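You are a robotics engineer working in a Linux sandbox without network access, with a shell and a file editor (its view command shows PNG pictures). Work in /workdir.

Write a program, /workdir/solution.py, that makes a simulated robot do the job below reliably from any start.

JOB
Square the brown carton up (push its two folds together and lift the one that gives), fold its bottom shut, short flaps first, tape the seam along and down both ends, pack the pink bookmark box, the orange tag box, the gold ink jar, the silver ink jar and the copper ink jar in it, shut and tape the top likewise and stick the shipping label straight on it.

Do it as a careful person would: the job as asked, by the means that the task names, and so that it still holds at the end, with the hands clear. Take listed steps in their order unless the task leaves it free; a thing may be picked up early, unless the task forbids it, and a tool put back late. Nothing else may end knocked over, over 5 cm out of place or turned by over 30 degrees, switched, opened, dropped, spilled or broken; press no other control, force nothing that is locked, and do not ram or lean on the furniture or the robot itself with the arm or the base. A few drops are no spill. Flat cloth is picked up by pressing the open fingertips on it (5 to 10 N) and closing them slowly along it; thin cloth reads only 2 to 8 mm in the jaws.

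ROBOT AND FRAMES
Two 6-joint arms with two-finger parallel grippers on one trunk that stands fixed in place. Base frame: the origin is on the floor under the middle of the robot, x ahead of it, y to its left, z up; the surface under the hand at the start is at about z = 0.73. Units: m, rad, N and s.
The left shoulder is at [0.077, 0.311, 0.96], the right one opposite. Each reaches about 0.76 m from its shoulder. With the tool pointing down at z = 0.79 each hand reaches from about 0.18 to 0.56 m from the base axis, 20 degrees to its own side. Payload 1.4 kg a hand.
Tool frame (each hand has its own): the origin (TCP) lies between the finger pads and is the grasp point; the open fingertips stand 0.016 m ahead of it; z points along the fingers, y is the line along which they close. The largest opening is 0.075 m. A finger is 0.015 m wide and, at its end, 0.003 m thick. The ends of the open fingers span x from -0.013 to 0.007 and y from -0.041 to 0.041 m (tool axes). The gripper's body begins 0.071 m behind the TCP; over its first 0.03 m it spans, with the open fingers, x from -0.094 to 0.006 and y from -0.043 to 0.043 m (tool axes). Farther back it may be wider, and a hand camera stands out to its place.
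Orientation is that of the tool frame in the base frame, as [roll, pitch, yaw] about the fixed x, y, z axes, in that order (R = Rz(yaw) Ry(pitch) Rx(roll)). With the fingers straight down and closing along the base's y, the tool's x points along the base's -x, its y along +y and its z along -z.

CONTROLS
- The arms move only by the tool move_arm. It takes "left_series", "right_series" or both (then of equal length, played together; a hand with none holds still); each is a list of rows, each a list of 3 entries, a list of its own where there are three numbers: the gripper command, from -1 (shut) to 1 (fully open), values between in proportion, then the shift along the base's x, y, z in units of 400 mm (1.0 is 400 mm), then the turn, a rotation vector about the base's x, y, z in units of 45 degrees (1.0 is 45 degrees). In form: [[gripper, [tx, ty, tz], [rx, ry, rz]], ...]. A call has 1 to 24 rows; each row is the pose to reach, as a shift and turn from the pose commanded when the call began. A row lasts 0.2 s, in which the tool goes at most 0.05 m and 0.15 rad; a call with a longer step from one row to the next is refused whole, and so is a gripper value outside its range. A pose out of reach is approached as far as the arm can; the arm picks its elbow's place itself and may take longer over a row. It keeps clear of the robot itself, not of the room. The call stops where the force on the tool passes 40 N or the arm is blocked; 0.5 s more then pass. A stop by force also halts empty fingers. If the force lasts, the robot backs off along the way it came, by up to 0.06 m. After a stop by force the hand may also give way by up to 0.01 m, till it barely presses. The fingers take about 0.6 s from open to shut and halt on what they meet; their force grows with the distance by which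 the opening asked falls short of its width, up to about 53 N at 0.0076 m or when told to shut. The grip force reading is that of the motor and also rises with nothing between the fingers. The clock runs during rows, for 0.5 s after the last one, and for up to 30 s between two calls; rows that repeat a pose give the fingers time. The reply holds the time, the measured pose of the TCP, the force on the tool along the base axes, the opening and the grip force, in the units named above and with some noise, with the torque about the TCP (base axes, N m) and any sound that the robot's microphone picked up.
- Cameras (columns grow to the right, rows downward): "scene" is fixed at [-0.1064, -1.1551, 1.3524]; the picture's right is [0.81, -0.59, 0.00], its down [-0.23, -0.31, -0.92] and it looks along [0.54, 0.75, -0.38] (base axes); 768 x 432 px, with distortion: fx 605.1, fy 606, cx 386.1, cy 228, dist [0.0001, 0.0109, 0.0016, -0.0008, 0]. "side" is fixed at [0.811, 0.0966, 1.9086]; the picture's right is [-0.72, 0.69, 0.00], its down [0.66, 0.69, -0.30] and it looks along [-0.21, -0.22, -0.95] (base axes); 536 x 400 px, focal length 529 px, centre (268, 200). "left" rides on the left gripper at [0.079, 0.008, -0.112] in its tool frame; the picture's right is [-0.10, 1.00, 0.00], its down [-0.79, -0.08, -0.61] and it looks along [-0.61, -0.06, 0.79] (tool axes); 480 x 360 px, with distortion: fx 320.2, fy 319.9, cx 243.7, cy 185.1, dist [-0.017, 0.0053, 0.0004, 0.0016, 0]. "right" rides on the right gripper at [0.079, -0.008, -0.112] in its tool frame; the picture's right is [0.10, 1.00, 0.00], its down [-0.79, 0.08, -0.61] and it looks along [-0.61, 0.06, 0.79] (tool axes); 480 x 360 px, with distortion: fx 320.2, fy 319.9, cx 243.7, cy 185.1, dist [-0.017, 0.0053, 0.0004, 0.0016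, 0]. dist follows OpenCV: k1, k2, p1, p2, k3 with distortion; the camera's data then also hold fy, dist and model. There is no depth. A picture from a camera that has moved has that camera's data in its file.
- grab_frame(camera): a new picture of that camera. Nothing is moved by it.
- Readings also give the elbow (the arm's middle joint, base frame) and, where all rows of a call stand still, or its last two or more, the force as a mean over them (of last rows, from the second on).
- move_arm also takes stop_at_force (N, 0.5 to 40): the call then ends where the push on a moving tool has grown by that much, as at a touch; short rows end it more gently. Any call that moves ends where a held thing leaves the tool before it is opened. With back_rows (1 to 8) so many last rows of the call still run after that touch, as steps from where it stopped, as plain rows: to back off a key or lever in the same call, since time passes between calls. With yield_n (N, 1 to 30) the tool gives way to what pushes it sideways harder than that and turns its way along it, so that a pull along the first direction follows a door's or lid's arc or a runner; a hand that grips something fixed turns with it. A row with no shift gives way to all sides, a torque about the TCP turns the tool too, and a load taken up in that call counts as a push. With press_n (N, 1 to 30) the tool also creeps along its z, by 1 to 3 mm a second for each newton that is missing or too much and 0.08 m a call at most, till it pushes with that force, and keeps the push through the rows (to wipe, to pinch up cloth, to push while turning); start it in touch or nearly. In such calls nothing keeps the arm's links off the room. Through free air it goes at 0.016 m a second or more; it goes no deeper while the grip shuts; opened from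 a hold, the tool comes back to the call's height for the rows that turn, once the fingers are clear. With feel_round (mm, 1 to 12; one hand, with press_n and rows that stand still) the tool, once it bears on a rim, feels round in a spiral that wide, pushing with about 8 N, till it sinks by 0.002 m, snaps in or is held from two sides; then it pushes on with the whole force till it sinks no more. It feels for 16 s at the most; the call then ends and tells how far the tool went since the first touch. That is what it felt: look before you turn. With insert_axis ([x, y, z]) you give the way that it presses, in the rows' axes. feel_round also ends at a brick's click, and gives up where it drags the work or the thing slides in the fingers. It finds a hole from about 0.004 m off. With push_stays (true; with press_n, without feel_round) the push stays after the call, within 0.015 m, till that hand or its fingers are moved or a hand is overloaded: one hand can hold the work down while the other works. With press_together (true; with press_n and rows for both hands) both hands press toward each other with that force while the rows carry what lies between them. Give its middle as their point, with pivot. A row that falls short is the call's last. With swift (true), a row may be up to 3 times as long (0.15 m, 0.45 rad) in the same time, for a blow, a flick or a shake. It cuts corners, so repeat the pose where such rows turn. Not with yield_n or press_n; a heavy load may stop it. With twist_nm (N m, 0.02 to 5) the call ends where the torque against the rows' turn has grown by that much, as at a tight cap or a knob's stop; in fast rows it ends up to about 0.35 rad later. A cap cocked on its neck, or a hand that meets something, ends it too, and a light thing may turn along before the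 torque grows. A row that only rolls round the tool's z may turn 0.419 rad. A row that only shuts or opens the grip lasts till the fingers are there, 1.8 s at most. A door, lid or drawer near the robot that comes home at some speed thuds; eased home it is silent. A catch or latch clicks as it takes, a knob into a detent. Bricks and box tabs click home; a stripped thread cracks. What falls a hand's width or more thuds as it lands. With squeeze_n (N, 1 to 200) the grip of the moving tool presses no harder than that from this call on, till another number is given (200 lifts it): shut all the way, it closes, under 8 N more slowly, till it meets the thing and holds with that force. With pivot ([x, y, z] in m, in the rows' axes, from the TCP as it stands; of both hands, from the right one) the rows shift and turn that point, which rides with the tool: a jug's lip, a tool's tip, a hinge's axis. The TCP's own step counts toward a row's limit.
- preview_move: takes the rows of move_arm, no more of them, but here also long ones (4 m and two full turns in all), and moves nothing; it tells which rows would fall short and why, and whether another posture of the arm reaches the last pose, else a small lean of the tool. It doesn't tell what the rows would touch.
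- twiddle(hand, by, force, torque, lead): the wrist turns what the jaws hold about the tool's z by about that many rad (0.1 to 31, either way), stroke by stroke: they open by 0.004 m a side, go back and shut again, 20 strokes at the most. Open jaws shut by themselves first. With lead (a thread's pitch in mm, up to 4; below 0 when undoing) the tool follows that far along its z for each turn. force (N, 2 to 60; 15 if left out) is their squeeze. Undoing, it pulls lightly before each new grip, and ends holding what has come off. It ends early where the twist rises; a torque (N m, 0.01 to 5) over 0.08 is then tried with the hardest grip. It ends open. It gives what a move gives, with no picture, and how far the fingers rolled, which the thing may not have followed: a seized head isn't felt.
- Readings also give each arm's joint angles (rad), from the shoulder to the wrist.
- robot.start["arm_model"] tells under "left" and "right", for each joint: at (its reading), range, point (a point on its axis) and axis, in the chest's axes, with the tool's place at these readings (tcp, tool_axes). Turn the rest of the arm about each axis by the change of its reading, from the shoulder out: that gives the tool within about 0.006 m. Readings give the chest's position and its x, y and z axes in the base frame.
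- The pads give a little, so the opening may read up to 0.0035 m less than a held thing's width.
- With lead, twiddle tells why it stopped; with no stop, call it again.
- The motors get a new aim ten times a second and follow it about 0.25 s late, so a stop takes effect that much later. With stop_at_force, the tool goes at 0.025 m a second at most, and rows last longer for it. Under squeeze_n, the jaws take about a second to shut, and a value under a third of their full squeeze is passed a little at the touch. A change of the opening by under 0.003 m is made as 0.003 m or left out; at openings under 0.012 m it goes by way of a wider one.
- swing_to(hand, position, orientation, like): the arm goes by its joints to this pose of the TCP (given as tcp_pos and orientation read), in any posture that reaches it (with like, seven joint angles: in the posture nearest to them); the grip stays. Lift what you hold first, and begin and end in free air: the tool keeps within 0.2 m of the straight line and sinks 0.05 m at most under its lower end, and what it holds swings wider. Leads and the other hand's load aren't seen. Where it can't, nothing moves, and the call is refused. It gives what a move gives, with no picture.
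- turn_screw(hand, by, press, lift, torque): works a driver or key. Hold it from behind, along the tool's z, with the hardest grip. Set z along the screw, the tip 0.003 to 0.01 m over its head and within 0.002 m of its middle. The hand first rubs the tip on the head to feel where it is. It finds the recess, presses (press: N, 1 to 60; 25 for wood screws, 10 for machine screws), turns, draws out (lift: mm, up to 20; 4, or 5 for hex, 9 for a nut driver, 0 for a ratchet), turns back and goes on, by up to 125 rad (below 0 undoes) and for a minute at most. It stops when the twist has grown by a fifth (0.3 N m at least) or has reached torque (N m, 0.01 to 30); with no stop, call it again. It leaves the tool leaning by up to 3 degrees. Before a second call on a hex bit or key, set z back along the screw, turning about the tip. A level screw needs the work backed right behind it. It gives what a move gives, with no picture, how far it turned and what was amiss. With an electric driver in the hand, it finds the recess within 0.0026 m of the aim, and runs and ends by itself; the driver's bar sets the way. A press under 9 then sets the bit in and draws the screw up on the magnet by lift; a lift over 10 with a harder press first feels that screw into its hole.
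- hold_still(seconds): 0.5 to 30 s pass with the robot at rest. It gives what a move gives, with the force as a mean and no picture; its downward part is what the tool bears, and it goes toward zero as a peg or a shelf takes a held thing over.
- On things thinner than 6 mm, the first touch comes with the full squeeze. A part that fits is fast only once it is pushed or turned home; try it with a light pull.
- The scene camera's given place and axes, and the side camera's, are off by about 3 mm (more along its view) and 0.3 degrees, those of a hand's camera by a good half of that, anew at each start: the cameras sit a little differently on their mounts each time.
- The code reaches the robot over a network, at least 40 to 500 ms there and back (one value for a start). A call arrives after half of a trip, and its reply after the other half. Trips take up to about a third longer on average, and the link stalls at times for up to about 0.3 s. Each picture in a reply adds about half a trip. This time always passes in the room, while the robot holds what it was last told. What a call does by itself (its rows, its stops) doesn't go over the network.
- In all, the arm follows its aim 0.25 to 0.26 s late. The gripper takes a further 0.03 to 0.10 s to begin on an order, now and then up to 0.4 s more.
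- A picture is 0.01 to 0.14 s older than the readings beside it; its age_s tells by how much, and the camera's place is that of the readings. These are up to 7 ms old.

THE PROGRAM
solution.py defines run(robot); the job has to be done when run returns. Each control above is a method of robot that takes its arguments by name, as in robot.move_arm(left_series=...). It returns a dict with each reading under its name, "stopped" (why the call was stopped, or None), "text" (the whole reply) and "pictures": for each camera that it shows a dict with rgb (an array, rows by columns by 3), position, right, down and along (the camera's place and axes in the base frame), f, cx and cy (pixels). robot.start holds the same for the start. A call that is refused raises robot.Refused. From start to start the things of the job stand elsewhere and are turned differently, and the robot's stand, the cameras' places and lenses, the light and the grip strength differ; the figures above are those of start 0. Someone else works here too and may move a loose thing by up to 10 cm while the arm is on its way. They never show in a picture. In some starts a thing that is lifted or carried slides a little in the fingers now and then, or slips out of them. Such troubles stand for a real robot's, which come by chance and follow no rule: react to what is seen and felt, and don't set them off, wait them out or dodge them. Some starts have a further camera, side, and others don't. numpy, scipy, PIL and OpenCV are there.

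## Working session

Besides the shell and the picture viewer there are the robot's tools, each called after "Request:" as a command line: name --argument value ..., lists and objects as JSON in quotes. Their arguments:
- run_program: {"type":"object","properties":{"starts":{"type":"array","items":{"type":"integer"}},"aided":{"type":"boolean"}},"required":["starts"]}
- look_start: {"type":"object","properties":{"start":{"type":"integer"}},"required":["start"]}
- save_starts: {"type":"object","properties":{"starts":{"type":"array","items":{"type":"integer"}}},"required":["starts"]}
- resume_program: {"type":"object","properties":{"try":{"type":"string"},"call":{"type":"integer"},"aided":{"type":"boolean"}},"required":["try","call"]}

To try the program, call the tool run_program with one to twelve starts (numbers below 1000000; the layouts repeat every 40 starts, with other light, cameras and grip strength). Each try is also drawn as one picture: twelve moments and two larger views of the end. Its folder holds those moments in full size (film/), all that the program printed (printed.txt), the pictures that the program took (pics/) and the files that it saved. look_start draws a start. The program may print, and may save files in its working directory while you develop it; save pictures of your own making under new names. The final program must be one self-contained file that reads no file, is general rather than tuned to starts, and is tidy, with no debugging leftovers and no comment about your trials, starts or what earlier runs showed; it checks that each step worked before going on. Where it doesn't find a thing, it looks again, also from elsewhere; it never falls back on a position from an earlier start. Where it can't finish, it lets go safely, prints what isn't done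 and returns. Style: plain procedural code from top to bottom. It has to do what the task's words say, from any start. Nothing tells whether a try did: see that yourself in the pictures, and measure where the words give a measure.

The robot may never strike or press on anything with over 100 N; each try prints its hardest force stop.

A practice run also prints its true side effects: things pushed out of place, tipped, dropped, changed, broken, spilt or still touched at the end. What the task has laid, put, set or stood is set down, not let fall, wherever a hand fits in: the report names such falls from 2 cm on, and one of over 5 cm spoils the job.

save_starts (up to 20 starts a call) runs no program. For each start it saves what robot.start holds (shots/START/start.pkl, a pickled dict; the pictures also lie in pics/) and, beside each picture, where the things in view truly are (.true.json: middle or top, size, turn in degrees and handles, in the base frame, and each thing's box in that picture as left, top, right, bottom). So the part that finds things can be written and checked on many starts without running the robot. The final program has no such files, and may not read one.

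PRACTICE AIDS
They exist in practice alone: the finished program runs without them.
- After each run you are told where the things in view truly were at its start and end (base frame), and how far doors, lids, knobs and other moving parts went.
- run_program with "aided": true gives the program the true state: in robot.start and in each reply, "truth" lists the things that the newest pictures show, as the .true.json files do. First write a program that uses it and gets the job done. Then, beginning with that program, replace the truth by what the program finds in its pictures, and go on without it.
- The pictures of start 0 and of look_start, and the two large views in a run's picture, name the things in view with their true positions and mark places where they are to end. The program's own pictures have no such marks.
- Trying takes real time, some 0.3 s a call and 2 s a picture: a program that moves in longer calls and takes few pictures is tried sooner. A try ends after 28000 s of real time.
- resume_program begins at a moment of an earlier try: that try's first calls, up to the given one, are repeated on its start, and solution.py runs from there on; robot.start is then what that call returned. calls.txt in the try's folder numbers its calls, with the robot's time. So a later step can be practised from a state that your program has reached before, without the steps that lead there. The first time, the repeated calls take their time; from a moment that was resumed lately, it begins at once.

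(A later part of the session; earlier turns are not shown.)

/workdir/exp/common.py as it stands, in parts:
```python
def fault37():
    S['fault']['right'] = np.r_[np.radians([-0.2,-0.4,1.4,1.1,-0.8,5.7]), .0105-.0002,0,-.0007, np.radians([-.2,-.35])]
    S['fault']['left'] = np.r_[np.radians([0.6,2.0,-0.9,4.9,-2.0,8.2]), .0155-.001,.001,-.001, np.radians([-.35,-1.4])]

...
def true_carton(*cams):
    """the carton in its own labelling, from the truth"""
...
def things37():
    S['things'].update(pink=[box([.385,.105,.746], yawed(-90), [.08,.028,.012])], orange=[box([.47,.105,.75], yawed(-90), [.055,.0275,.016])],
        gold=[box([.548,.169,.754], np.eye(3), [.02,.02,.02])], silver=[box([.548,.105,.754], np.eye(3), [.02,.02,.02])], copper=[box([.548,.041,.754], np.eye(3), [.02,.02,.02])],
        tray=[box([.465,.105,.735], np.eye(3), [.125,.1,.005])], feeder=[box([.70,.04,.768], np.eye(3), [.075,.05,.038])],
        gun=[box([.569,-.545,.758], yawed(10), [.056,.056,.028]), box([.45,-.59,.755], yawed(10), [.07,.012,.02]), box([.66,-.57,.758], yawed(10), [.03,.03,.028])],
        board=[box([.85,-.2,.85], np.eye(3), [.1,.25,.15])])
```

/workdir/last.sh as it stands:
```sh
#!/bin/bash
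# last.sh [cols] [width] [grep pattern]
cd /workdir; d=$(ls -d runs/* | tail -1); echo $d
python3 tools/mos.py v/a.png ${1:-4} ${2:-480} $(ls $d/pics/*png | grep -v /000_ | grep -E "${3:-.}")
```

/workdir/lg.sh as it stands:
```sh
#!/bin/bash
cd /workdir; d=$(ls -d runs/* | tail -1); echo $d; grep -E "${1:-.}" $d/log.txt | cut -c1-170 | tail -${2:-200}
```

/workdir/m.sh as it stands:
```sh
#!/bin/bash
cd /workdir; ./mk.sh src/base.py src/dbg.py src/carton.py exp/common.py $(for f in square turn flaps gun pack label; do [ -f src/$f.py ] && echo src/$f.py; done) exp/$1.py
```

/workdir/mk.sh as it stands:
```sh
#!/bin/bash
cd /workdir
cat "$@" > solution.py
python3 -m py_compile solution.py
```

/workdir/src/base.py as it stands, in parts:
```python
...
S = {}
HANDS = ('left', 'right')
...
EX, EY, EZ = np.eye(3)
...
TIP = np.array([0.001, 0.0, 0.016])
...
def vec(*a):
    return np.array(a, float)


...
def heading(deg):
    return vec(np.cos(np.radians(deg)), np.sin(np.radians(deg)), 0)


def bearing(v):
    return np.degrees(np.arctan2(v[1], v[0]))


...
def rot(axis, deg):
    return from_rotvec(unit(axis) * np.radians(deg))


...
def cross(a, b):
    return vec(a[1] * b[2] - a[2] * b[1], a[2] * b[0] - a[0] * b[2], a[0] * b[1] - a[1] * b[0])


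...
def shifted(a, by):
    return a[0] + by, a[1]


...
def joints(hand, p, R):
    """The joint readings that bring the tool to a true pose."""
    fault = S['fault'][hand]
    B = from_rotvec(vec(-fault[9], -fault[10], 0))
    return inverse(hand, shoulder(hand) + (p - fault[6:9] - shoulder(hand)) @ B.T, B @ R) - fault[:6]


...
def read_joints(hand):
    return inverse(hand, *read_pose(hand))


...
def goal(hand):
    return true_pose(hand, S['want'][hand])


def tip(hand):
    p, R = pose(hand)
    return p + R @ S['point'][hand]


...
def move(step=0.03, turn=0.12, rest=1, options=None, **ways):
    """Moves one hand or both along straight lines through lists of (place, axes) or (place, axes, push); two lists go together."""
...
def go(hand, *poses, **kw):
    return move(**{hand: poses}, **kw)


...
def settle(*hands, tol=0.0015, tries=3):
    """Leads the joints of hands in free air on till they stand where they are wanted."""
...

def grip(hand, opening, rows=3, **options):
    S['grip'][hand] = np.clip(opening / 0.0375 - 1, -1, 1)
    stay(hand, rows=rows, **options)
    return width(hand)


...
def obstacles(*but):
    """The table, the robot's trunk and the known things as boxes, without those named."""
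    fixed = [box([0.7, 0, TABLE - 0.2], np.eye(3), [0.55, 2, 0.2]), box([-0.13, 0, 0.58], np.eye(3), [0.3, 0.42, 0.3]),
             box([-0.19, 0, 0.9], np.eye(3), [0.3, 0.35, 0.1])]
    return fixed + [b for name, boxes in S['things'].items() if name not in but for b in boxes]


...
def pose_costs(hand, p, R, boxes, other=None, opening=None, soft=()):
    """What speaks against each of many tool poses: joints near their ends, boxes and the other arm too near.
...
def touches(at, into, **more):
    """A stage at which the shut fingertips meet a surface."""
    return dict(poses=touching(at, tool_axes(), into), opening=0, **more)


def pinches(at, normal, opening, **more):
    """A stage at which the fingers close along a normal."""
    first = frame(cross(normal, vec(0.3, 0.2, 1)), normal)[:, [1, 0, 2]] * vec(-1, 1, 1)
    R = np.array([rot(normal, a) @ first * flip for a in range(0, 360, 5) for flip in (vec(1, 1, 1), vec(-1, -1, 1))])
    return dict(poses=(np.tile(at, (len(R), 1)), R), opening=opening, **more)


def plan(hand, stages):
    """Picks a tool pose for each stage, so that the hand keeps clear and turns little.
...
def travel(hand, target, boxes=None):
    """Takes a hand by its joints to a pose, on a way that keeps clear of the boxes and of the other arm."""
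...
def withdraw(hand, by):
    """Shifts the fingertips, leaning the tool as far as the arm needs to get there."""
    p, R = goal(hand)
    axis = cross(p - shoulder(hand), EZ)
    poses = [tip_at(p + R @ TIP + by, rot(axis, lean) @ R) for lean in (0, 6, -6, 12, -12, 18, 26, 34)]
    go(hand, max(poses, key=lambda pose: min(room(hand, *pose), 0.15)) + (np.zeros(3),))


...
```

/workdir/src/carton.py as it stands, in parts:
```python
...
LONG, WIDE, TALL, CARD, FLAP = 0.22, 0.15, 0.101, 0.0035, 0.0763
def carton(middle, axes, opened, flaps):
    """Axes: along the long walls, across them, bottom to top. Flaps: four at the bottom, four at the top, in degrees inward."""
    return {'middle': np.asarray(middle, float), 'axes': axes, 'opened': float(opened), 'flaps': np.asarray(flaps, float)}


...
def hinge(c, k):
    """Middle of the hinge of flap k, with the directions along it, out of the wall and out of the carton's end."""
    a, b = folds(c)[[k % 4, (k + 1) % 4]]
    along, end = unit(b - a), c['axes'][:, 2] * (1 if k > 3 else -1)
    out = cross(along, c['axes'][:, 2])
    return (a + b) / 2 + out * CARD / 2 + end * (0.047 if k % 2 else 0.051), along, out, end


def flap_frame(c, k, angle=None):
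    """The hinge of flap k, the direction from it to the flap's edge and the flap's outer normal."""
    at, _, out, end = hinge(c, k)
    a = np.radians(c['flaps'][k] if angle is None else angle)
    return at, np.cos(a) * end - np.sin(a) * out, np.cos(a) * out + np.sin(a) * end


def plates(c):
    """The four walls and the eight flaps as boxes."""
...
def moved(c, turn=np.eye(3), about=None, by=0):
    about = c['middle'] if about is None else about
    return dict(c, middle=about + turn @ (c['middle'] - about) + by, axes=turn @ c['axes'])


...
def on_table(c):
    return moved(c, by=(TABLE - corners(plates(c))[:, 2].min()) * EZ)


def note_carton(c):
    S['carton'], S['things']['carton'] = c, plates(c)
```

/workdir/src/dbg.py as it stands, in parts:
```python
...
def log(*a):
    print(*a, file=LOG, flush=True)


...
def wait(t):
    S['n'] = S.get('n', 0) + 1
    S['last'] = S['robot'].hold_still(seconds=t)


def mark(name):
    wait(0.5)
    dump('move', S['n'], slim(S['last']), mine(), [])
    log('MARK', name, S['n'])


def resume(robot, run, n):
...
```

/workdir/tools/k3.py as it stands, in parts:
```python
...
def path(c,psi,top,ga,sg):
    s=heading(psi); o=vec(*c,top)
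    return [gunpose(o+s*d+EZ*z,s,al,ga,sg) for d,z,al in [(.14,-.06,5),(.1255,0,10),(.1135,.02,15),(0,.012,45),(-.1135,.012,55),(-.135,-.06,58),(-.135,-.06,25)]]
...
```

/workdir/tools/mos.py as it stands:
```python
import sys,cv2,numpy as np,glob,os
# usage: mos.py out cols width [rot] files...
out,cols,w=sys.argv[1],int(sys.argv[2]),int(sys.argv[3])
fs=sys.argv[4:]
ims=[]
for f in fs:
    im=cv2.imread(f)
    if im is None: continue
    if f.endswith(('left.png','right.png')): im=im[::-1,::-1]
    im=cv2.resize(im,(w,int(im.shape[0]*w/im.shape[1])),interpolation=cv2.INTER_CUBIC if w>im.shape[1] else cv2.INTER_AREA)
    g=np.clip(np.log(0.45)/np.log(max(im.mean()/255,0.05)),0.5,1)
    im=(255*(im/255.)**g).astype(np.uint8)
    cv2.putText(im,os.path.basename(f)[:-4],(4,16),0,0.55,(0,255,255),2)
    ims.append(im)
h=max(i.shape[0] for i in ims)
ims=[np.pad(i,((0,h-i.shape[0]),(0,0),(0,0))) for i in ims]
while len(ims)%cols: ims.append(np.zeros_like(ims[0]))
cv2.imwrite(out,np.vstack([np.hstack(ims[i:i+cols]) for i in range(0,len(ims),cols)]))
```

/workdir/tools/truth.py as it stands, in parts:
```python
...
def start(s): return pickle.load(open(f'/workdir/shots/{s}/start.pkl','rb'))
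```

```bash
cd /workdir && cat > /tmp/q.py <<'EOF'
import sys; sys.path.insert(0,'tools')
from env import *
import pickle
f=open('runs/040_start37/rec.pkl','rb')
while True:
    try: r=pickle.load(f)
    except EOFError: break
    if r[0]=='move' and r[1] in (66,67,68,69,74):
        print(r[1], r[2]['t'], r[2]['text'][:0])
        h=r[4][0]
        S['last']=r[2]
        print(' want',r[3]['want'][h].round(2),'aim',r[3]['aim'][h].round(2),'read',read_joints(h).round(2), r[2][h+'_joint angles'])
EOF
python3 /tmp/q.py; sed -n 64,72p runs/040_start37/calls.txt | cut -c1-200; cat tools/env.py
```

```text
66 103.9 
 want [-0.45 -0.08  1.81  0.92  0.02 -0.11] aim [-0.46 -0.06  1.8   0.93  0.04 -0.1 ] read [-0.45 -0.07  1.81  0.93  0.02 -0.11] [-0.449, -0.073, 0.0, 1.812, 0.927, 1.546, -0.108]
67 110.4 
 want [-0.77  0.57  1.39  0.01 -0.08 -0.1 ] aim [-0.77  0.41  1.46  0.1  -0.08 -0.27] read [-0.76  0.39  1.5   0.12 -0.1  -0.3 ] [0.764, 0.389, 0.0, 1.503, 0.126, 1.471, 0.298]
68 111.6 
 want [-0.77  0.57  1.39  0.01 -0.08 -0.1 ] aim [-0.78  0.59  1.37 -0.01 -0.06 -0.08] read [-0.77  0.57  1.39  0.02 -0.07 -0.1 ] [0.773, 0.574, 0.0, 1.388, 0.019, 1.499, 0.096]
69 112.5 
 want [-0.77  0.57  1.39  0.01 -0.08 -0.1 ] aim [-0.78  0.55  1.37 -0.02 -0.1  -0.08] read [-0.77  0.57  1.38 -0.01 -0.08 -0.09] [0.773, 0.572, 0.0, 1.382, -0.007, 1.489, 0.089]
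74 124.0 
 want [ 0.44 -0.06  2.11  0.36 -0.01  1.38] aim [ 0.45 -0.04  2.13  0.34  0.01  1.4 ] read [ 0.44 -0.06  2.12  0.35 -0.05  1.38] [0.44, -0.058, 0.0, 2.117, 0.351, 1.614, 1.382]
64 99.8 s hold_still
65 101.0 s move_arm
66 103.9 s move_arm
67 110.4 s move_arm
68 111.6 s move_arm
69 112.5 s move_arm
70 113.9 s move_arm
71 116.8 s move_arm
72 116.9 s grab_frame
exec(open('/workdir/tools/t.py').read())
for f in ('carton', 'turn', 'flaps', 'gun', 'pack', 'label'):
    try: exec(open('/workdir/src/%s.py' % f).read())
    except FileNotFoundError: pass
exec(open('/workdir/exp/common.py').read())
log = print
S['fault']={h:np.zeros(11) for h in HANDS}; S['grip']={h:-1 for h in HANDS}; S['held']={h:np.zeros((0,4)) for h in HANDS}; S['things']={}
def scene(dx, dy):
    S['things'] = {}; things37()
    for k in S['things']: S['things'][k] = [(m + vec(dx, dy if k != 'board' else dy, 0), a, h) for m, a, h in S['things'][k]]
```

```bash
cd /workdir && cp src/flaps.py old/flaps_v3.py && cat > src/flaps.py <<'EOF'


# ---------------------------------------------------------------- folding the flaps

def bent(c, flaps, angle):
    angles = c['flaps'].copy()
    angles[list(flaps)] = angle
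    return dict(c, flaps=angles)


def squared(c, k):
    """The carton once it is square, the wall of flap k having kept its middle."""
    s = dict(c, opened=90.0)
    return moved(s, by=hinge(c, k)[0] - hinge(s, k)[0])


def tuck_way(c, k, steps):
    """The easiest way to fold flap k with the right hand, through steps of flap angle, hand angle and opening."""
    s = squared(c, k)
    at, reach, normal = flap_frame(s, k, 0)
    axis, along = cross(normal, reach), hinge(s, k)[1]
    spots = [reach * (FLAP - 0.01) + along * side for side in np.arange(-0.045, 0.046, 0.015)]
    p0, R0 = [np.concatenate(part) for part in zip(*[pinches(spot, normal, 0)['poses'] for spot in spots])]
    keep = R0[..., 2] @ reach < -0.6
    p0, R0 = p0[keep], R0[keep]
    now = rot(EZ, bearing(hinge(c, k)[1]) - bearing(along)) @ rot(axis, c['flaps'][k])
    way = [(at + (p0 - back * R0[..., 2]) @ now.T, now @ R0) for back in (0.05, 0)]
    costs = [pose_costs('right', p, R, obstacles('carton') + plates(c), None, 0.04) for p, R in way]
    boxes = obstacles('carton') + [b for i, b in enumerate(plates(s)) if i != 4 + k]
    for flap, hand, opening in steps:
        R = rot(axis, hand) @ R0
        p = at + (p0 + 0.016 * R0[..., 2] + CARD / 2 * normal) @ rot(axis, flap).T - 0.016 * R[..., 2] - opening / 2 * rot(axis, hand) @ normal
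        way.append((p, R))
        costs.append(pose_costs('right', p, R, boxes, None, opening))
    i = (np.max(costs, 0) + 0.1 * np.sum(costs, 0) + np.abs(p0 @ along) * (10 if k % 2 == 0 else 0)).argmin()
    log('tuck', k, np.array(costs)[:, i].round(1), (p0[i] @ along).round(3), R0[i][:, 2].round(2), R0[i][:, 0].round(2))
    return [(p[i], R[i]) for p, R in way]


def tuck(k):
    """Bends a flap in between the fingers, then opens them and pushes it home with the outer one."""
    c = S['carton']
    most, last = (55, 120) if k % 2 else (48, 95)
    held = [(a, a, CARD) for a in np.linspace(c['flaps'][k], most, 5)]
    pushed = [(most + 5, most, 0.013), (most + 12, most - 5, 0.02), (most + 20, most - 13, 0.028), (most + 30, most - 23, 0.035),
              ((most + 30 + last) / 2, most - 35, 0.035), (last, most - 40, 0.035)]
    near, start, *way = tuck_way(c, k, held + pushed)
    open_to('right', 0.04)
    travel('right', near)
    settle('right', tries=1)
    go('right', start, step=0.02)
    grip('right', 0, rows=4, squeeze_n=15)
    go('right', way[0] + (-2 * EZ,), *way[1:5], turn=0.08)
    true_carton('scene')
    for (_, _, opening), pose in zip(pushed, way[5:]):
        open_to('right', opening)
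        go('right', pose + (-2.5 * EZ,), step=0.01, turn=0.08, rest=0)
        true_carton('scene')
    go('right', shifted(way[-2], 0.004 * EZ) + (0 * EZ,), shifted(way[-2], 0.03 * EZ), step=0.008)
    withdraw('right', (hinge(c, k)[0][2] + 0.11 - tip('right')[2]) * EZ)
    note_carton(true_carton('scene', 'side'))
EOF
python3 - <<'EOF'
s=open('src/base.py').read()
s=s.replace('''def grip(hand, opening, rows=3, **options):
    S['grip'][hand] = np.clip(opening / 0.0375 - 1, -1, 1)
''','''def open_to(hand, opening):
    """Sets the opening that the fingers take with the next move."""
    S['grip'][hand] = np.clip(opening / 0.0375 - 1, -1, 1)


def grip(hand, opening, rows=3, **options):
    open_to(hand, opening)
''')
open('src/base.py','w').write(s)
EOF
cat > exp/a2.py <<'EOF'

def run(robot):
    resume(robot, '037_start37', 64)
    go('right', shifted(goal('right'), .03 * EZ))
    tuck(1)
    tuck(3)
    mark('short')
    tuck(0)
    tuck(2)
    mark('long')
EOF
./m.sh a2 && python3 tools/dry.py 037_start37 64; grep -E "tuck|travel|Trouble" /tmp/dry/log.txt
```

```text
tuck 1 [0.8 0.  0.2 0.  0.  0.6 1.5 1.5 1.5 1.5 1.5 1.5 1.5] 0.03 [ 0.27  0.22 -0.94] [-0.73 -0.59 -0.35]
travel right 0.003 [0.02  0.014]
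tuck 3 [0.  0.  0.  0.  0.  0.9 1.7 2.6 1.7 1.2 1.2 1.2 1.3] -0.015 [ 0.39  0.32 -0.86] [-0.67 -0.55 -0.5 ]
travel right 0.003 [0.042 0.011]
tuck 0 [  2.2   0.3   0.3   0.    0.    0.   27.1 130.1 109.3  73.1  25.7   0.9   4.6] -0.015 [ 0.43 -0.53 -0.73] [-0.46  0.57 -0.68]
travel right 0.003 [0.054 0.006]
tuck 2 [inf inf inf inf inf inf inf inf inf inf inf inf inf] -0.045 [-0.5   0.61 -0.62] [ 0.39 -0.48 -0.79]
travel right 0.002 [ 0.053 -0.001]Traceback (most recent call last):
  File "/workdir/tools/dry.py", line 43, in <module>
    runpy.run_path('/workdir/solution.py')['run'](r)
    ~~~~~~~~~~~~~~~~~~~~~~~~~~~~~~~~~~~~~~~~~~~~~^^^
  File "/workdir/solution.py", line 927, in run
    tuck(2)
    ~~~~^^^
  File "/workdir/solution.py", line 906, in tuck
    travel('right', near)
    ~~~~~~^^^^^^^^^^^^^^^
  File "/workdir/solution.py", line 469, in travel
    if not play({hand: [(q, np.zeros(3)) for q in joint_line(best[1], 0.1)[1:]] + [(q1, np.zeros(3))]}):
           ~~~~^^^^^^^^^^^^^^^^^^^^^^^^^^^^^^^^^^^^^^^^^^^^^^^^^^^^^^^^^^^^^^^^^^^^^^^^^^^^^^^^^^^^^^^^
  File "/workdir/solution.py", line 217, in play
    raise Trouble('a pose is out of the %s arm\'s reach' % h)
<run_path>.Trouble: a pose is out of the right arm's reach
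```

```bash
cd /workdir && sed -i '/tuck(0)/d; /tuck(2)/d; /long/d' exp/a2.py && ./m.sh a2
```

```text
(no output)
```

Request:
resume_program --try "037_start37" --call 64 --aided true

```text
start 37: the program ran to its end; ended at 149 s after 46 calls; force stops 0; side effects: none; picture: runs/041_start37/film.png
truly, at the start (base frame, m): brown carton middle [0.46, -0.155, 0.732], turned -90.0 degrees; pink bookmark box middle [0.385, 0.105, 0.746], turned -90.0 degrees; brown carton inside top [0.415, -0.155, 0.808], turned -90.0 degrees; orange tag box middle [0.47, 0.105, 0.75], turned -90.0 degrees; gold ink jar middle [0.548, 0.169, 0.754], turned -90.0 degrees; silver ink jar middle [0.548, 0.105, 0.754], turned -90.0 degrees; copper ink jar middle [0.548, 0.041, 0.754], turned -90.0 degrees; shipping label middle [0.677, 0.04, 0.805], turned -90.0 degrees; brown carton left bottom flap middle [0.375, -0.12, 0.738], turned to 0.0 degrees (shut 90.0, open 0.0); brown carton front bottom flap middle [0.371, -0.155, 0.732], turned to 0.0 degrees (shut 90.0, open 0.0); brown carton left wall middle [0.46, -0.12, 0.738], turned to 2.0 degrees (shut 90.0, open 0.0); brown carton back bottom flap middle [0.371, -0.305, 0.741], turned to 0.0 degrees (shut 90.0, open 0.0); brown carton right bottom flap middle [0.375, -0.34, 0.734], turned to -0.0 degrees (shut 90.0, open 0.0); brown carton back wall middle [0.46, -0.305, 0.741], turned to 178.0 degrees (shut 90.0, open 0.0); brown carton left top flap middle [0.545, -0.12, 0.738], turned to 0.0 degrees (shut 90.0, open 0.0); brown carton right wall middle [0.46, -0.34, 0.734], turned to 2.0 degrees (shut 90.0, open 0.0)
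truly, at the end (base frame, m): brown carton middle [0.519, -0.16, 0.856], turned 135.0 degrees; pink bookmark box middle [0.385, 0.105, 0.746], turned -90.0 degrees; brown carton inside top [0.465, -0.214, 0.901], turned 135.0 degrees; orange tag box middle [0.47, 0.105, 0.75], turned -90.0 degrees; gold ink jar middle [0.548, 0.169, 0.754], turned -90.0 degrees; silver ink jar middle [0.548, 0.105, 0.754], turned -90.0 degrees; copper ink jar middle [0.548, 0.041, 0.754], turned -90.0 degrees; shipping label middle [0.677, 0.04, 0.805], turned -90.0 degrees; brown carton right top flap middle [0.382, -0.131, 0.772], turned to 1.4 degrees (shut 90.0, open 0.0); brown carton right wall middle [0.381, -0.13, 0.856], turned to 85.1 degrees (shut 90.0, open 0.0); brown carton right bottom flap middle [0.397, -0.149, 0.933], turned to 38.8 degrees (shut 90.0, open 0.0); brown carton back bottom flap middle [0.401, -0.26, 0.945], turned to -1.4 degrees (shut 90.0, open 0.0); brown carton front bottom flap middle [0.52, -0.159, 0.945], turned to -1.4 degrees (shut 90.0, open 0.0); brown carton back top flap middle [0.402, -0.259, 0.768], turned to 0.0 degrees (shut 90.0, open 0.0); brown carton front top flap middle [0.519, -0.16, 0.768], turned to 1.2 degrees (shut 90.0, open 0.0); brown carton back wall middle [0.402, -0.259, 0.856], turned to 94.9 degrees (shut 90.0, open 0.0)
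truly, parts that move: brown carton left bottom flap turns from 90 (shut) to 0 (open) degrees: 0 at the start, -0.2 to 53 on the way, 25.6 at the end; brown carton front bottom flap turns from 90 (shut) to 0 (open) degrees: 0 at the start, -2.4 to 0.2 on the way, -1.4 at the end; brown carton left wall turns from 90 (shut) to 0 (open) degrees: 2 at the start, 2 to 85.7 on the way, 81.9 at the end; brown carton back bottom flap turns from 90 (shut) to 0 (open) degrees: 0 at the start, -1.6 to 0 on the way, -1.4 at the end; brown carton right bottom flap turns from 90 (shut) to 0 (open) degrees: -0 at the start, -0 to 76.4 on the way, 38.8 at the end; brown carton back wall turns from 90 (shut) to 0 (open) degrees: 178 at the start, 92.6 to 178 on the way, 94.9 at the end; brown carton left top flap turns from 90 (shut) to 0 (open) degrees: 0 at the start, 0 to 0 on the way, 0 at the end; brown carton right wall turns from 90 (shut) to 0 (open) degrees: 2 at the start, 2 to 87.4 on the way, 85.1 at the end
```

```bash
cd /workdir && ./lg.sh . 120; ./last.sh 6 320 scene
```

```text
runs/041_start37
resumed 037_start37 64 99.8
  #65 r [ 390. -143. 1009.] e [-2.  1.  1.] F [ 0. -0. -3.] w35.1/0 
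tuck 1 [0.8 0.  0.2 0.  0.  0.6 1.5 1.5 1.5 1.5 1.5 1.5 1.5] 0.03 [ 0.27  0.22 -0.94] [-0.73 -0.59 -0.35]
travel right 0.003 [0.02  0.014]
  #66 r [ 508. -327. 1001.] e [-1. -3.  0.] F [-5.  1. -3.] w39.9/0 
  #67 r [ 508. -325. 1003.] e [-2. -0.  2.] F [-4. -1. -2.] w39.9/0 
  #68 r [ 526. -316.  955.] e [1. 1. 1.] F [ 1. -1.  2.] w39.9/0 
  #69 r [ 526. -316.  952.] e [ 1.  1. -2.] F [-2. -1.  2.] w2.9/18 
  #70 r [ 501. -287.  932.] e [-1.  3. -1.] F [-1.  1.  5.] w3.2/19 
   > #71 carton [ 467. -220.  856.] u [ 0.71 -0.71 -0.  ] w [-0.  0. -1.] open 85 [-2. 53.  0.  2.  1.  0.  0. -0.] fit 0.8 n14
  #72 r [ 501. -287.  929.] e [ 2. -1.  4.] F [1. 0. 6.] w13.2/1 
   > #73 carton [ 467. -220.  856.] u [ 0.71 -0.71 -0.  ] w [-0.  0. -1.] open 86 [-2. 50.  0.  1.  1.  0.  0. -0.] fit 0.8 n14
  #74 r [ 499. -286.  924.] e [ 4. -5.  7.] F [-2. -1.  4.] w20.8/2 
   > #75 carton [ 466. -218.  856.] u [ 0.7  -0.71 -0.  ] w [-0.  0. -1.] open 86 [-2. 51.  0.  1.  1.  0.  0. -0.] fit 1.0 n14
  #76 r [ 498. -283.  920.] e [ 7. -7. 11.] F [-2. -2.  5.] w28.1/2 
   > #77 carton [ 466. -218.  856.] u [ 0.7  -0.71 -0.  ] w [-0.  0. -1.] open 86 [-2. 51.  0.  1.  1.  0.  0. -0.] fit 1.0 n14
  #78 r [ 499. -281.  918.] e [ 12. -10.  18.] F [-3. -2.  5.] w35.5/2 
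   > #79 carton [ 466. -218.  856.] u [ 0.7  -0.71 -0.  ] w [-0.  0. -1.] open 86 [-2. 49.  0.  1.  1.  0.  0. -0.] fit 0.9 n14
  #80 r [ 507. -284.  913.] e [ 21. -14.  25.] F [-3. -1.  7.] w35.5/2 
   > #81 carton [ 466. -218.  856.] u [ 0.7  -0.71 -0.  ] w [-0.  0. -1.] open 86 [-2. 47.  0.  1.  1.  0.  0. -0.] fit 0.9 n14
  #82 r [ 518. -289.  905.] e [ 29. -15.  31.] F [-1. -2.  7.] w35.5/3 
   > #83 carton [ 467. -217.  856.] u [ 0.7  -0.71 -0.  ] w [-0. -0. -1.] open 86 [-2. 39.  0.  1.  1.  0.  0. -0.] fit 0.9 n14
  #84 r [ 486. -277.  914.] e [-0. -7. -4.] F [ 0. -1. -2.] w35.1/1 
  #85 r [ 487. -276. 1020.] e [ 1. -6.  2.] F [-3. -1. -2.] w35.1/0 
   > #87 carton [ 441. -202.  856.] u [ 0.66 -0.75 -0.  ] w [ 0.  0. -1.] open 82 [-1. 26.  0.  1.  1.  0.  0.  2.] fit 0.8 n16
tuck 3 [ 0.   0.   0.   0.   0.   0.   1.5  5.1  5.2  1.1  0.3  0.5 10.2] -0.015 [ 0.32  0.28 -0.9 ] [-0.68 -0.6  -0.43]
travel right 0.003 [0.037 0.012]
  #88 r [ 343. -133.  999.] e [ 0.  3. -1.] F [3. 2. 2.] w40.1/0 
  #89 r [ 341. -136. 1000.] e [-2.  1. -0.] F [ 1.  2. -1.] w40.1/0 
  #90 r [ 358. -124.  954.] e [-2.  0. -1.] F [ 0. -1.  2.] w40.1/0 
  #91 r [ 359. -124.  952.] e [-1. -0. -2.] F [ 1. -1.  3.] w3.2/19 
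  #92 r [ 391. -159.  934.] e [ 3. -4.  1.] F [-3.  1.  2.] w3.2/19 
   > #93 carton [ 451. -199.  857.] u [ 0.71 -0.71  0.  ] w [ 0. -0. -1.] open 86 [-1. 26. -2. 54.  2.  0.  0.  2.] fit 0.8 n15
  #94 r [ 390. -159.  928.] e [-1. -0.  3.] F [-4.  2.  3.] w13.4/2 
   > #95 carton [ 452. -199.  856.] u [ 0.71 -0.71 -0.  ] w [-0.  0. -1.] open 86 [-1. 26. -2. 52.  1.  0.  0.  2.] fit 0.7 n15
  #96 r [ 391. -160.  922.] e [-5.  3.  4.] F [3. 0. 4.] w20.8/2 
   > #97 carton [ 452. -201.  856.] u [ 0.71 -0.71 -0.  ] w [-0.  0. -1.] open 86 [-1. 26. -2. 54.  1.  0.  1.  2.] fit 0.8 n15
  #98 r [ 392. -162.  919.] e [-8.  7. 10.] F [ 3. -2.  6.] w28.1/2 
   > #99 carton [ 452. -200.  856.] u [ 0.71 -0.71  0.  ] w [-0. -0. -1.] open 86 [-1. 26. -2. 52.  1.  0.  1.  2.] fit 0.7 n15
  #100 r [ 393. -164.  915.] e [-11.   9.  15.] F [ 2. -0.  7.] w35.5/2 
   > #101 carton [ 452. -200.  856.] u [ 0.71 -0.71  0.  ] w [-0. -0. -1.] open 86 [-1. 26. -2. 53.  1.  0.  1.  2.] fit 0.8 n15
  #102 r [ 394. -160.  911.] e [-11.  14.  24.] F [ 1. -2. 12.] w35.5/3 
   > #103 carton [ 453. -199.  856.] u [ 0.71 -0.71  0.  ] w [ 0. -0. -1.] open 86 [-1. 26. -2. 58.  2.  0. -1.  2.] fit 0.8 n15
  #104 r [ 398. -155.  905.] e [-4. 16. 31.] F [ 0. -3. 14.] w35.9/6 
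   > #105 carton [ 451. -192.  860.] u [ 0.69 -0.72  0.04] w [ 0.03 -0.03 -1.  ] open 87 [-1. 26. -2. 76.  4.  0. -3.  2.] fit 0.8 n15
  #106 r [ 401. -165.  921.] e [-4.  9.  3.] F [-1.  1. -1.] w35.3/0 
  #107 r [ 405. -168. 1013.] e [1. 6. 3.] F [-4.  0. -3.] w35.1/0 
   > #109 carton [ 461. -209.  856.] u [ 0.71 -0.71 -0.  ] w [-0.  0. -1.] open 85 [-1. 26. -1. 39.  1.  0.  0.  1.] fit 0.8 n15
MARK short 110
runs/041_start37
```

```bash
cd /workdir && python3 - <<'EOF'
s=open('src/flaps.py').read()
s=s.replace("reach * (FLAP - 0.01)","reach * (FLAP - 0.005)")
s=s.replace("squeeze_n=15","squeeze_n=40")
s=s.replace("""    go('right', way[0] + (-2 * EZ,), *way[1:5], turn=0.08)
    true_carton('scene')
    for (_, _, opening), pose in zip(pushed, way[5:]):
        open_to('right', opening)
        go('right', pose + (-2.5 * EZ,), step=0.01, turn=0.08, rest=0)
        true_carton('scene')
    go('right', shifted(way[-2], 0.004 * EZ) + (0 * EZ,), shifted(way[-2], 0.03 * EZ), step=0.008)
""","""    go('right', way[0] + (-2 * EZ,), *way[1:5], turn=0.08)
    true_carton('scene')
    for (angle, _, opening), pose in zip(pushed, way[5:]):
        open_to('right', opening)
        S['point']['right'] = vec(0.001, opening / 2 * np.sign(pose[1][:, 1] @ flap_frame(c, k, angle)[2]), 0.016)
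        go('right', pose + (-(4 if k % 2 else 6) / np.sin(np.radians(angle)) * EZ,), step=0.01, turn=0.08, rest=0)
        settle('right', tol=0.004, tries=2)
        true_carton('scene')
    wait(2)
    true_carton('scene')
    S['trim']['right'] *= 0
    go('right', shifted(way[-2], 0.004 * EZ) + (0 * EZ,), shifted(way[-2], 0.03 * EZ), step=0.008)
    S['point']['right'] = TIP
""")
open('src/flaps.py','w').write(s)
EOF
./m.sh a2 && python3 tools/dry.py 037_start37 64; grep -E "tuck|travel|Trouble" /tmp/dry/log.txt
```

```text
dry ok 70 calls 157 s
tuck 1 [0.  0.  0.  0.  0.  0.5 1.2 1.5 1.3 1.2 1.2 1.2 1.6] 0.015 [ 0.39  0.32 -0.86] [-0.67 -0.55 -0.5 ]
travel right 0.003 [0.02  0.016]
tuck 3 [0.  0.  0.  0.  0.  0.5 1.9 2.2 1.5 1.2 1.2 1.2 1.6] -0.015 [ 0.39  0.32 -0.86] [-0.67 -0.55 -0.5 ]
travel right 0.002 [0.054 0.016]
```

Request:
resume_program --try "037_start37" --call 64 --aided true

```text
start 37: the program ran to its end; ended at 155 s after 55 calls; force stops 0; side effects: none; picture: runs/042_start37/film.png
truly, at the start (base frame, m): brown carton middle [0.46, -0.155, 0.732], turned -90.0 degrees; pink bookmark box middle [0.385, 0.105, 0.746], turned -90.0 degrees; brown carton inside top [0.415, -0.155, 0.808], turned -90.0 degrees; orange tag box middle [0.47, 0.105, 0.75], turned -90.0 degrees; gold ink jar middle [0.548, 0.169, 0.754], turned -90.0 degrees; silver ink jar middle [0.548, 0.105, 0.754], turned -90.0 degrees; copper ink jar middle [0.548, 0.041, 0.754], turned -90.0 degrees; shipping label middle [0.677, 0.04, 0.805], turned -90.0 degrees; brown carton left bottom flap middle [0.375, -0.12, 0.738], turned to 0.0 degrees (shut 90.0, open 0.0); brown carton front bottom flap middle [0.371, -0.155, 0.732], turned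 to 0.0 degrees (shut 90.0, open 0.0); brown carton left wall middle [0.46, -0.12, 0.738], turned to 2.0 degrees (shut 90.0, open 0.0); brown carton back bottom flap middle [0.371, -0.305, 0.741], turned to 0.0 degrees (shut 90.0, open 0.0); brown carton right bottom flap middle [0.375, -0.34, 0.734], turned to -0.0 degrees (shut 90.0, open 0.0); brown carton back wall middle [0.46, -0.305, 0.741], turned to 178.0 degrees (shut 90.0, open 0.0); brown carton left top flap middle [0.545, -0.12, 0.738], turned to 0.0 degrees (shut 90.0, open 0.0); brown carton right wall middle [0.46, -0.34, 0.734], turned to 2.0 degrees (shut 90.0, open 0.0)
truly, at the end (base frame, m): brown carton middle [0.53, -0.164, 0.856], turned 135.0 degrees; pink bookmark box middle [0.385, 0.105, 0.746], turned -90.0 degrees; brown carton inside top [0.475, -0.217, 0.901], turned 135.0 degrees; orange tag box middle [0.47, 0.105, 0.75], turned -90.0 degrees; gold ink jar middle [0.548, 0.169, 0.754], turned -90.0 degrees; silver ink jar middle [0.548, 0.105, 0.754], turned -90.0 degrees; copper ink jar middle [0.548, 0.041, 0.754], turned -90.0 degrees; shipping label middle [0.677, 0.04, 0.805], turned -90.0 degrees; brown carton right top flap middle [0.395, -0.135, 0.772], turned to -0.0 degrees (shut 90.0, open 0.0); brown carton right wall middle [0.394, -0.135, 0.856], turned to 87.5 degrees (shut 90.0, open 0.0); brown carton back bottom flap middle [0.416, -0.266, 0.945], turned to 0.6 degrees (shut 90.0, open 0.0); brown carton right bottom flap middle [0.42, -0.163, 0.909], turned to 81.0 degrees (shut 90.0, open 0.0); brown carton front bottom flap middle [0.531, -0.163, 0.945], turned to -1.4 degrees (shut 90.0, open 0.0); brown carton left bottom flap middle [0.527, -0.268, 0.916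], turned to 70.8 degrees (shut 90.0, open 0.0); brown carton back top flap middle [0.416, -0.266, 0.768], turned to 0.9 degrees (shut 90.0, open 0.0); brown carton front top flap middle [0.529, -0.164, 0.768], turned to 0.9 degrees (shut 90.0, open 0.0)
truly, parts that move: brown carton left bottom flap turns from 90 (shut) to 0 (open) degrees: 0 at the start, -0.4 to 126 on the way, 70.8 at the end; brown carton front bottom flap turns from 90 (shut) to 0 (open) degrees: 0 at the start, -1.5 to 0.2 on the way, -1.4 at the end; brown carton left wall turns from 90 (shut) to 0 (open) degrees: 2 at the start, 2 to 87.5 on the way, 87.5 at the end; brown carton back bottom flap turns from 90 (shut) to 0 (open) degrees: 0 at the start, 0 to 0.6 on the way, 0.6 at the end; brown carton right bottom flap turns from 90 (shut) to 0 (open) degrees: -0 at the start, -0 to 128.8 on the way, 81 at the end; brown carton back wall turns from 90 (shut) to 0 (open) degrees: 178 at the start, 91.9 to 178 on the way, 92.5 at the end; brown carton left top flap turns from 90 (shut) to 0 (open) degrees: 0 at the start, 0 to 0 on the way, 0 at the end; brown carton right wall turns from 90 (shut) to 0 (open) degrees: 2 at the start, 2 to 88.1 on the way, 87.5 at the end
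```

```bash
cd /workdir && ./lg.sh . 120; ./last.sh 6 320 scene
```

```text
runs/042_start37
resumed 037_start37 64 99.8
  #65 r [ 390. -143. 1009.] e [-3.  1.  1.] F [-0. -0. -3.] w35.1/0 
tuck 1 [0.  0.  0.  0.  0.  0.5 1.2 1.5 1.3 1.2 1.2 1.2 1.6] 0.015 [ 0.39  0.32 -0.86] [-0.67 -0.55 -0.5 ]
travel right 0.003 [0.02  0.016]
  #66 r [ 515. -324. 1003.] e [-3. -3. -0.] F [-5.  1. -3.] w39.9/0 
  #67 r [ 517. -319. 1003.] e [-2.  2. -1.] F [-5. -0. -2.] w39.9/0 
  #68 r [ 542. -308.  961.] e [1. 1. 1.] F [ 0. -1.  2.] w39.9/0 
  #69 r [ 543. -308.  958.] e [ 2.  1. -3.] F [-0. -2.  3.] w2.7/37 
  #70 r [ 510. -272.  934.] e [-2.  2. -2.] F [-1.  1.  4.] w2.7/36 
   > #71 carton [ 467. -220.  856.] u [ 0.69 -0.72 -0.  ] w [-0.  0. -1.] open 86 [-1. 54.  0.  2.  1.  0.  0. -0.] fit 0.8 n14
  #72 r [ 511. -273.  932.] e [-0. -0. -1.] F [0. 1. 7.] w13.0/2 
   > #73 carton [ 467. -220.  856.] u [ 0.69 -0.72 -0.  ] w [-0.  0. -1.] open 86 [-1. 55.  0.  2.  1.  0.  0. -0.] fit 0.8 n14
  #74 r [ 512. -276.  931.] e [ 3. -6.  4.] F [-1. -0.  4.] w20.6/3 
  #75 r [ 507. -269.  926.] e [-2.  1. -1.] F [ 5. -1.  4.] w20.6/2 
   > #76 carton [ 465. -218.  856.] u [ 0.7  -0.72 -0.  ] w [-0.  0. -1.] open 86 [-2. 62.  0.  1.  1.  0.  0. -0.] fit 0.9 n14
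  #77 r [ 507. -271.  922.] e [-0. -3.  3.] F [-1.  0.  4.] w27.7/2 
  #78 r [ 507. -268.  921.] e [-0.  0.  2.] F [-3. -2.  6.] w27.7/2 
   > #79 carton [ 465. -218.  856.] u [ 0.69 -0.72 -0.  ] w [-0.  0. -1.] open 87 [-2. 68.  0.  1.  1.  0.  0. -0.] fit 0.8 n14
  #80 r [ 506. -268.  908.] e [-0. -2. -2.] F [-2. -2.  3.] w35.1/2 
   > #81 carton [ 466. -216.  856.] u [ 0.69 -0.73 -0.  ] w [-0.  0. -1.] open 87 [-2. 86.  0.  1.  1.  0.  0. -0.] fit 0.8 n14
  #82 r [ 507. -270.  891.] e [ 1. -3. -2.] F [-1. -0.  4.] w35.1/1 
   > #83 carton [ 466. -216.  856.] u [ 0.69 -0.73 -0.  ] w [-0. -0. -1.] open 87 [ -2. 107.   0.   1.   1.   0.   0.  -0.] fit 0.9 n14
  #84 r [ 488. -246.  867.] e [-1. -1.  0.] F [-4. -0.  6.] w34.9/1 
   > #85 carton [ 466. -217.  856.] u [ 0.69 -0.73 -0.  ] w [-0.  0. -1.] open 87 [ -2. 126.   0.   1.   1.   0.   0.  -0.] fit 0.9 n14
   > #87 carton [ 466. -216.  856.] u [ 0.69 -0.73 -0.  ] w [-0.  0. -1.] open 87 [ -2. 126.   0.   1.   1.   0.   0.  -0.] fit 0.9 n14
  #88 r [ 486. -241.  907.] e [ 1.  1. -3.] F [ 0. -1. -2.] w34.9/0 
  #89 r [ 495. -254. 1014.] e [-1.  1. -2.] F [-2. -0. -2.] w34.9/0 
   > #91 carton [ 469. -219.  856.] u [ 0.7  -0.72 -0.  ] w [-0. -0. -1.] open 87 [-1. 71.  1.  1.  1.  0.  1. -0.] fit 0.8 n16
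tuck 3 [0.  0.  0.  0.  0.  0.9 3.5 3.8 2.5 1.7 1.6 1.6 1.9] -0.015 [ 0.36  0.35 -0.86] [-0.62 -0.6  -0.51]
travel right 0.003 [0.068 0.016]
  #92 r [ 366. -164. 1000.] e [-1. -2. -4.] F [2. 1. 1.] w39.9/0 
  #93 r [ 367. -164. 1004.] e [-1. -1.  1.] F [-0. -0. -3.] w39.9/0 
  #94 r [ 387. -145.  960.] e [ 0. -0. -1.] F [ 0. -0.  2.] w39.9/0 
  #95 r [ 387. -145.  958.] e [ 1. -0. -2.] F [ 1. -0.  3.] w2.7/36 
  #96 r [ 422. -181.  937.] e [ 4. -3.  1.] F [-4.  2.  1.] w2.7/36 
   > #97 carton [ 476. -220.  856.] u [ 0.71 -0.7  -0.  ] w [ 0.  0. -1.] open 88 [-1. 71.  1. 54.  2.  0.  1. -0.] fit 0.8 n15
  #98 r [ 419. -181.  934.] e [-1. -2.  1.] F [-4.  2.  4.] w13.0/2 
   > #99 carton [ 476. -221.  856.] u [ 0.71 -0.7  -0.  ] w [ 0.  0. -1.] open 88 [-1. 71.  1. 55.  1.  0.  1. -0.] fit 0.8 n15
  #100 r [ 418. -180.  929.] e [-3.  1.  2.] F [ 4. -2.  6.] w20.4/2 
  #101 r [ 420. -182.  926.] e [-2. -0. -1.] F [ 4. -1.  5.] w20.4/3 
   > #102 carton [ 476. -221.  856.] u [ 0.71 -0.7  -0.  ] w [-0. -0. -1.] open 88 [-1. 71.  1. 64.  1.  0.  1. -0.] fit 0.8 n15
  #103 r [ 420. -182.  923.] e [-3.  1.  3.] F [ 3. -1.  5.] w28.8/2 
  #104 r [ 422. -184.  916.] e [-1. -1. -4.] F [ 3. -1.  4.] w28.8/2 
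   > #105 carton [ 476. -221.  856.] u [ 0.71 -0.7  -0.  ] w [-0.  0. -1.] open 88 [-1. 71.  1. 76.  1.  0.  1. -0.] fit 0.8 n15
  #106 r [ 422. -184.  907.] e [-3.  1. -2.] F [ 4. -1.  4.] w34.9/1 
   > #107 carton [ 476. -221.  856.] u [ 0.72 -0.7  -0.  ] w [-0.  0. -1.] open 88 [-1. 71.  1. 88.  1.  0.  1. -0.] fit 0.8 n15
  #108 r [ 421. -183.  890.] e [-4.  2. -2.] F [ 3. -1.  5.] w34.9/1 
  #109 r [ 425. -188.  890.] e [-0. -3. -2.] F [1. 0. 2.] w34.9/1 
   > #110 carton [ 476. -221.  856.] u [ 0.71 -0.7  -0.  ] w [-0.  0. -1.] open 88 [ -1.  71.   1. 108.   1.   0.   1.  -0.] fit 0.8 n15
  #111 r [ 442. -206.  864.] e [-2. -1. -3.] F [ 3. -1.  4.] w34.9/0 
   > #112 carton [ 476. -222.  856.] u [ 0.71 -0.7  -0.  ] w [-0. -0. -1.] open 88 [ -1.  71.   1. 129.   1.   0.   1.  -0.] fit 0.8 n15
   > #114 carton [ 476. -222.  856.] u [ 0.71 -0.7  -0.  ] w [-0. -0. -1.] open 88 [ -1.  71.   1. 128.   1.   0.   1.  -0.] fit 0.7 n15
  #115 r [ 444. -210.  905.] e [-4. -1. -5.] F [-0.  0. -1.] w34.7/0 
  #116 r [ 439. -197. 1018.] e [ 2. -1. -1.] F [-3.  0. -2.] w34.7/0 
   > #118 carton [ 473. -215.  856.] u [ 0.7  -0.71 -0.  ] w [-0.  0. -1.] open 88 [-1. 71.  1. 81.  1.  0.  1. -0.] fit 0.8 n16
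MARK short 119
runs/042_start37
```

```bash
cd /workdir && python3 - <<'EOF'
s=open('src/flaps.py').read()
s=s.replace("np.sign(pose[1][:, 1] @ flap_frame(c, k, angle)[2])","np.sign(start[1][:, 1] @ flap_frame(c, k)[2])")
open('src/flaps.py','w').write(s)
EOF
cat > /tmp/q.py <<'EOF'
import sys; sys.path.insert(0,'tools')
from env import *
fault37(); things37()
for yaw in (-45,-30,-60):
  for x,y in ((.473,-.215),(.52,-.2),(.42,-.25)):
    u=heading(yaw); c=on_table(carton([x,y,.856],np.stack([u,cross(-EZ,u),-EZ],1),90,[0,82,0,82,0,0,0,0]))
    print(yaw,x,y)
    for k in (0,2):
        most,last=45,95
        held = [(a, a, CARD) for a in np.linspace(0, most, 5)]
        pushed = [(most + 5, most, 0.013), (most + 12, most - 5, 0.02), (most + 20, most - 13, 0.028), (most + 30, most - 23, 0.035), ((most + 30 + last) / 2, most - 35, 0.035), (last, most - 40, 0.035)]
        tuck_way(c,k,held+pushed)
        c=bent(c,[k],55)
EOF
python3 /tmp/q.py
```

```text
-45 0.473 -0.215
tuck 0 [ 0.4  0.2  0.   0.   0.   0.   0.9 26.8 41.3 46.4 17.4  0.   0.5] 0.0 [ 0.55 -0.55 -0.63] [-0.45  0.45 -0.78]
tuck 2 [inf inf inf inf inf inf inf inf inf inf inf inf inf] -0.045 [-0.53  0.53 -0.66] [ 0.46 -0.46 -0.76]
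-45 0.52 -0.2
tuck 0 [ 1.6  2.6  1.6  1.6  1.5  1.4  1.1  1.1  1.9  4.1 47.5 52.7 39.9] -0.015 [ 0.46 -0.46 -0.76] [ 0.53 -0.53  0.66]
tuck 2 [inf inf inf inf inf inf inf inf inf inf inf inf inf] -0.045 [-0.53  0.53 -0.66] [ 0.46 -0.46 -0.76]
-45 0.42 -0.25
tuck 0 [ 1.5  0.2  0.2  0.   0.   0.   1.3 39.4 44.9 30.6  3.5  0.   0. ] 0.0 [ 0.31 -0.31 -0.9 ] [-0.64  0.64 -0.44]
tuck 2 [  0.   35.7   0.    0.    0.    0.2   2.   31.5  37.2  91.6  60.5  57.  122.6] -0.015 [ 0.55 -0.55 -0.63] [-0.45  0.45 -0.78]
-30 0.473 -0.215
tuck 0 [ 1.8  0.2  0.2  0.   0.   0.   1.3 39.4 44.8 30.6  3.5  0.   0. ] 0.0 [ 0.38 -0.22 -0.9 ] [-0.78  0.45 -0.44]
tuck 2 [ 0.   0.   0.   0.   0.   0.1  1.5 19.7 31.4 30.5 47.9 46.3 75.2] 0.0 [ 0.57 -0.33 -0.76] [-0.65  0.38 -0.66]
-30 0.52 -0.2
tuck 0 [ 0.   0.2  0.   0.   0.   0.   0.9 26.7 41.4 46.4 17.4  0.   0.5] 0.0 [ 0.67 -0.39 -0.63] [-0.55  0.32 -0.78]
tuck 2 [ 0.   0.   0.   0.   0.   0.   1.2 32.2 38.9 49.9 92.5 32.9 94.4] 0.0 [ 0.62 -0.36 -0.7 ] [-0.6   0.35 -0.72]
-30 0.42 -0.25
tuck 0 [ 0.4  0.   0.   0.   0.   0.   1.3 39.4 44.8 30.6  3.5  0.   0. ] 0.0 [ 0.38 -0.22 -0.9 ] [-0.78  0.45 -0.44]
tuck 2 [ 0.   0.   0.   0.   0.   0.4  2.   9.3 43.5 24.5 42.6 48.6 56.5] 0.0 [ 0.45 -0.26 -0.86] [-0.74  0.43 -0.51]
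-60 0.473 -0.215
tuck 0 [  inf   inf   inf   0.2   0.    0.    1.   27.6  39.9  45.9 141.   84.4  57.5] -0.045 [ 0.39 -0.68 -0.62] [-0.31  0.54 -0.78]
tuck 2 [inf inf inf inf inf inf inf inf inf inf inf inf inf] -0.045 [-0.38  0.65 -0.66] [ 0.33 -0.57 -0.75]
-60 0.52 -0.2
tuck 0 [  inf   inf   inf   1.    0.    0.    1.   27.6  39.9  45.9 141.   84.4  57.5] -0.045 [ 0.39 -0.68 -0.62] [-0.31  0.54 -0.78]
tuck 2 [inf inf inf inf inf inf inf inf inf inf inf inf inf] -0.045 [-0.38  0.65 -0.66] [ 0.33 -0.57 -0.75]
-60 0.42 -0.25
tuck 0 [1.4 1.2 0.7 0.8 0.8 0.8 0.7 2.3 4.5 8.4 3.2 1.  1.9] 0.045 [ 0.26 -0.45 -0.85] [ 0.43 -0.74  0.52]
tuck 2 [inf inf inf inf inf inf inf inf inf inf inf inf inf] -0.045 [-0.38  0.65 -0.66] [ 0.33 -0.57 -0.75]
```

```bash
cd /workdir && cat >> src/flaps.py <<'EOF'


def flap_stage(c, k, spot):
    """The shut fingertips on the outside of flap k, level with a spot on the seam."""
    at, reach, normal = flap_frame(c, k)
    along, boxes = hinge(c, k)[1], plates(c)
    return touches(at + 0.056 * reach + CARD / 2 * normal + along * (along @ (spot - at)), -normal,
                   boxes=obstacles('carton') + boxes[:4 + k] + boxes[5 + k:], soft=[boxes[4 + k]])


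def fold_long(end):
    """Folds both long flaps at once, so that their pushes on the carton cancel."""
    c, angles, best = S['carton'], (0, 18, 36, 54, 72, 90), (np.inf,)
    flap = dict(zip(HANDS, sorted((4 * end, 4 * end + 2), key=lambda k: -hinge(c, k)[0][0])))
    states = [bent(c, flap.values(), a) for a in angles]
    near = c['axes'][:, 0] * np.sign(c['axes'][:, 0, ] @ EY)
    for side in (0, 0.02, 0.04):
        ways, total, other = {}, 0, [None] * len(angles)
        for hand in HANDS:
            open_to(hand, 0)
            ways[hand], cost = plan(hand, [dict(flap_stage(s, flap[hand], c['middle'] + side * near), other=q) for s, q in zip(states, other)])
            total, other = total + cost, [joints(hand, *p) for p in ways[hand] or []] or other
        log('long', side, round(total, 1), [(h, R[:, 2].round(1), R[:, 0].round(1)) for h in HANDS for p, R in (ways[h] or [])[::5]])
        best = min(best, (total, ways), key=lambda b: b[0])
    ways, normal = best[1], {h: [flap_frame(s, k)[2] for s in states] for h, k in flap.items()}
    for hand in HANDS:
        travel(hand, shifted(ways[hand][0], 0.025 * normal[hand][0]))
    settle(*HANDS, tries=1)
    for i, force in enumerate((0.5, 3.5, 5, 5.5, 6, 7)):
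        move(**{h: [ways[h][i] + (-force * normal[h][i],)] for h in HANDS}, step=0.01, turn=0.1, rest=0)
        settle(*HANDS, tol=0.006, tries=1)
        true_carton('scene')
    for t in (2, 10):
        wait(t)
        true_carton('scene')
    for hand in HANDS:
        S['trim'][hand] *= 0
    move(**{h: [ways[h][4] + (-2 * normal[h][4],), shifted(ways[h][3], 0.015 * normal[h][3]) + (0 * EZ,)] for h in HANDS}, step=0.008)
    for hand in HANDS:
        withdraw(hand, 0.04 * EZ + 0.02 * normal[hand][0])
    note_carton(true_carton('scene', 'side'))
    wait(10)
    note_carton(true_carton('scene', 'side'))
EOF
cat > exp/a2.py <<'EOF'

def run(robot):
    resume(robot, '042_start37', 119)
    fold_long(0)
    mark('long')
EOF
./m.sh a2 && python3 tools/dry.py 042_start37 119; grep -E "long|travel|Trouble" /tmp/dry/log.txt
```

```text
dry ok 35 calls 185 s
long 0 0.0 [('left', array([ 0.4, -0.6, -0.6]), array([ 0.3,  0.8, -0.6])), ('left', array([ 0.4, -0.6, -0.6]), array([ 0.3,  0.8, -0.6])), ('right', array([ 0.6,  0.5, -0.6]), array([-0.8,  0.5, -0.4])), ('right', array([ 0.6,  0.5, -0.6]), array([-0.8,  0.5, -0.4]))]
long 0.02 0.1 [('left', array([ 0.2, -0.6, -0.8]), array([ 0.8,  0.6, -0.2])), ('left', array([ 0.2, -0.6, -0.8]), array([ 0.8,  0.6, -0.2])), ('right', array([ 0.6,  0.5, -0.6]), array([-0.5,  0.8,  0.1])), ('right', array([ 0.6,  0.5, -0.6]), array([-0.5,  0.8,  0.1]))]
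long 0.04 0.0 [('left', array([ 0.2, -0.7, -0.6]), array([-0.1,  0.6, -0.8])), ('left', array([ 0.2, -0.7, -0.6]), array([-0.1,  0.6, -0.8])), ('right', array([ 0.2,  0.4, -0.9]), array([-0.9,  0.4, -0.1])), ('right', array([ 0.2,  0.4, -0.9]), array([-0.9,  0.4, -0.1]))]
travel left 0.0 [0.018 0.01 ]
travel right 0.002 [0.03 0.02]
MARK long 154
```

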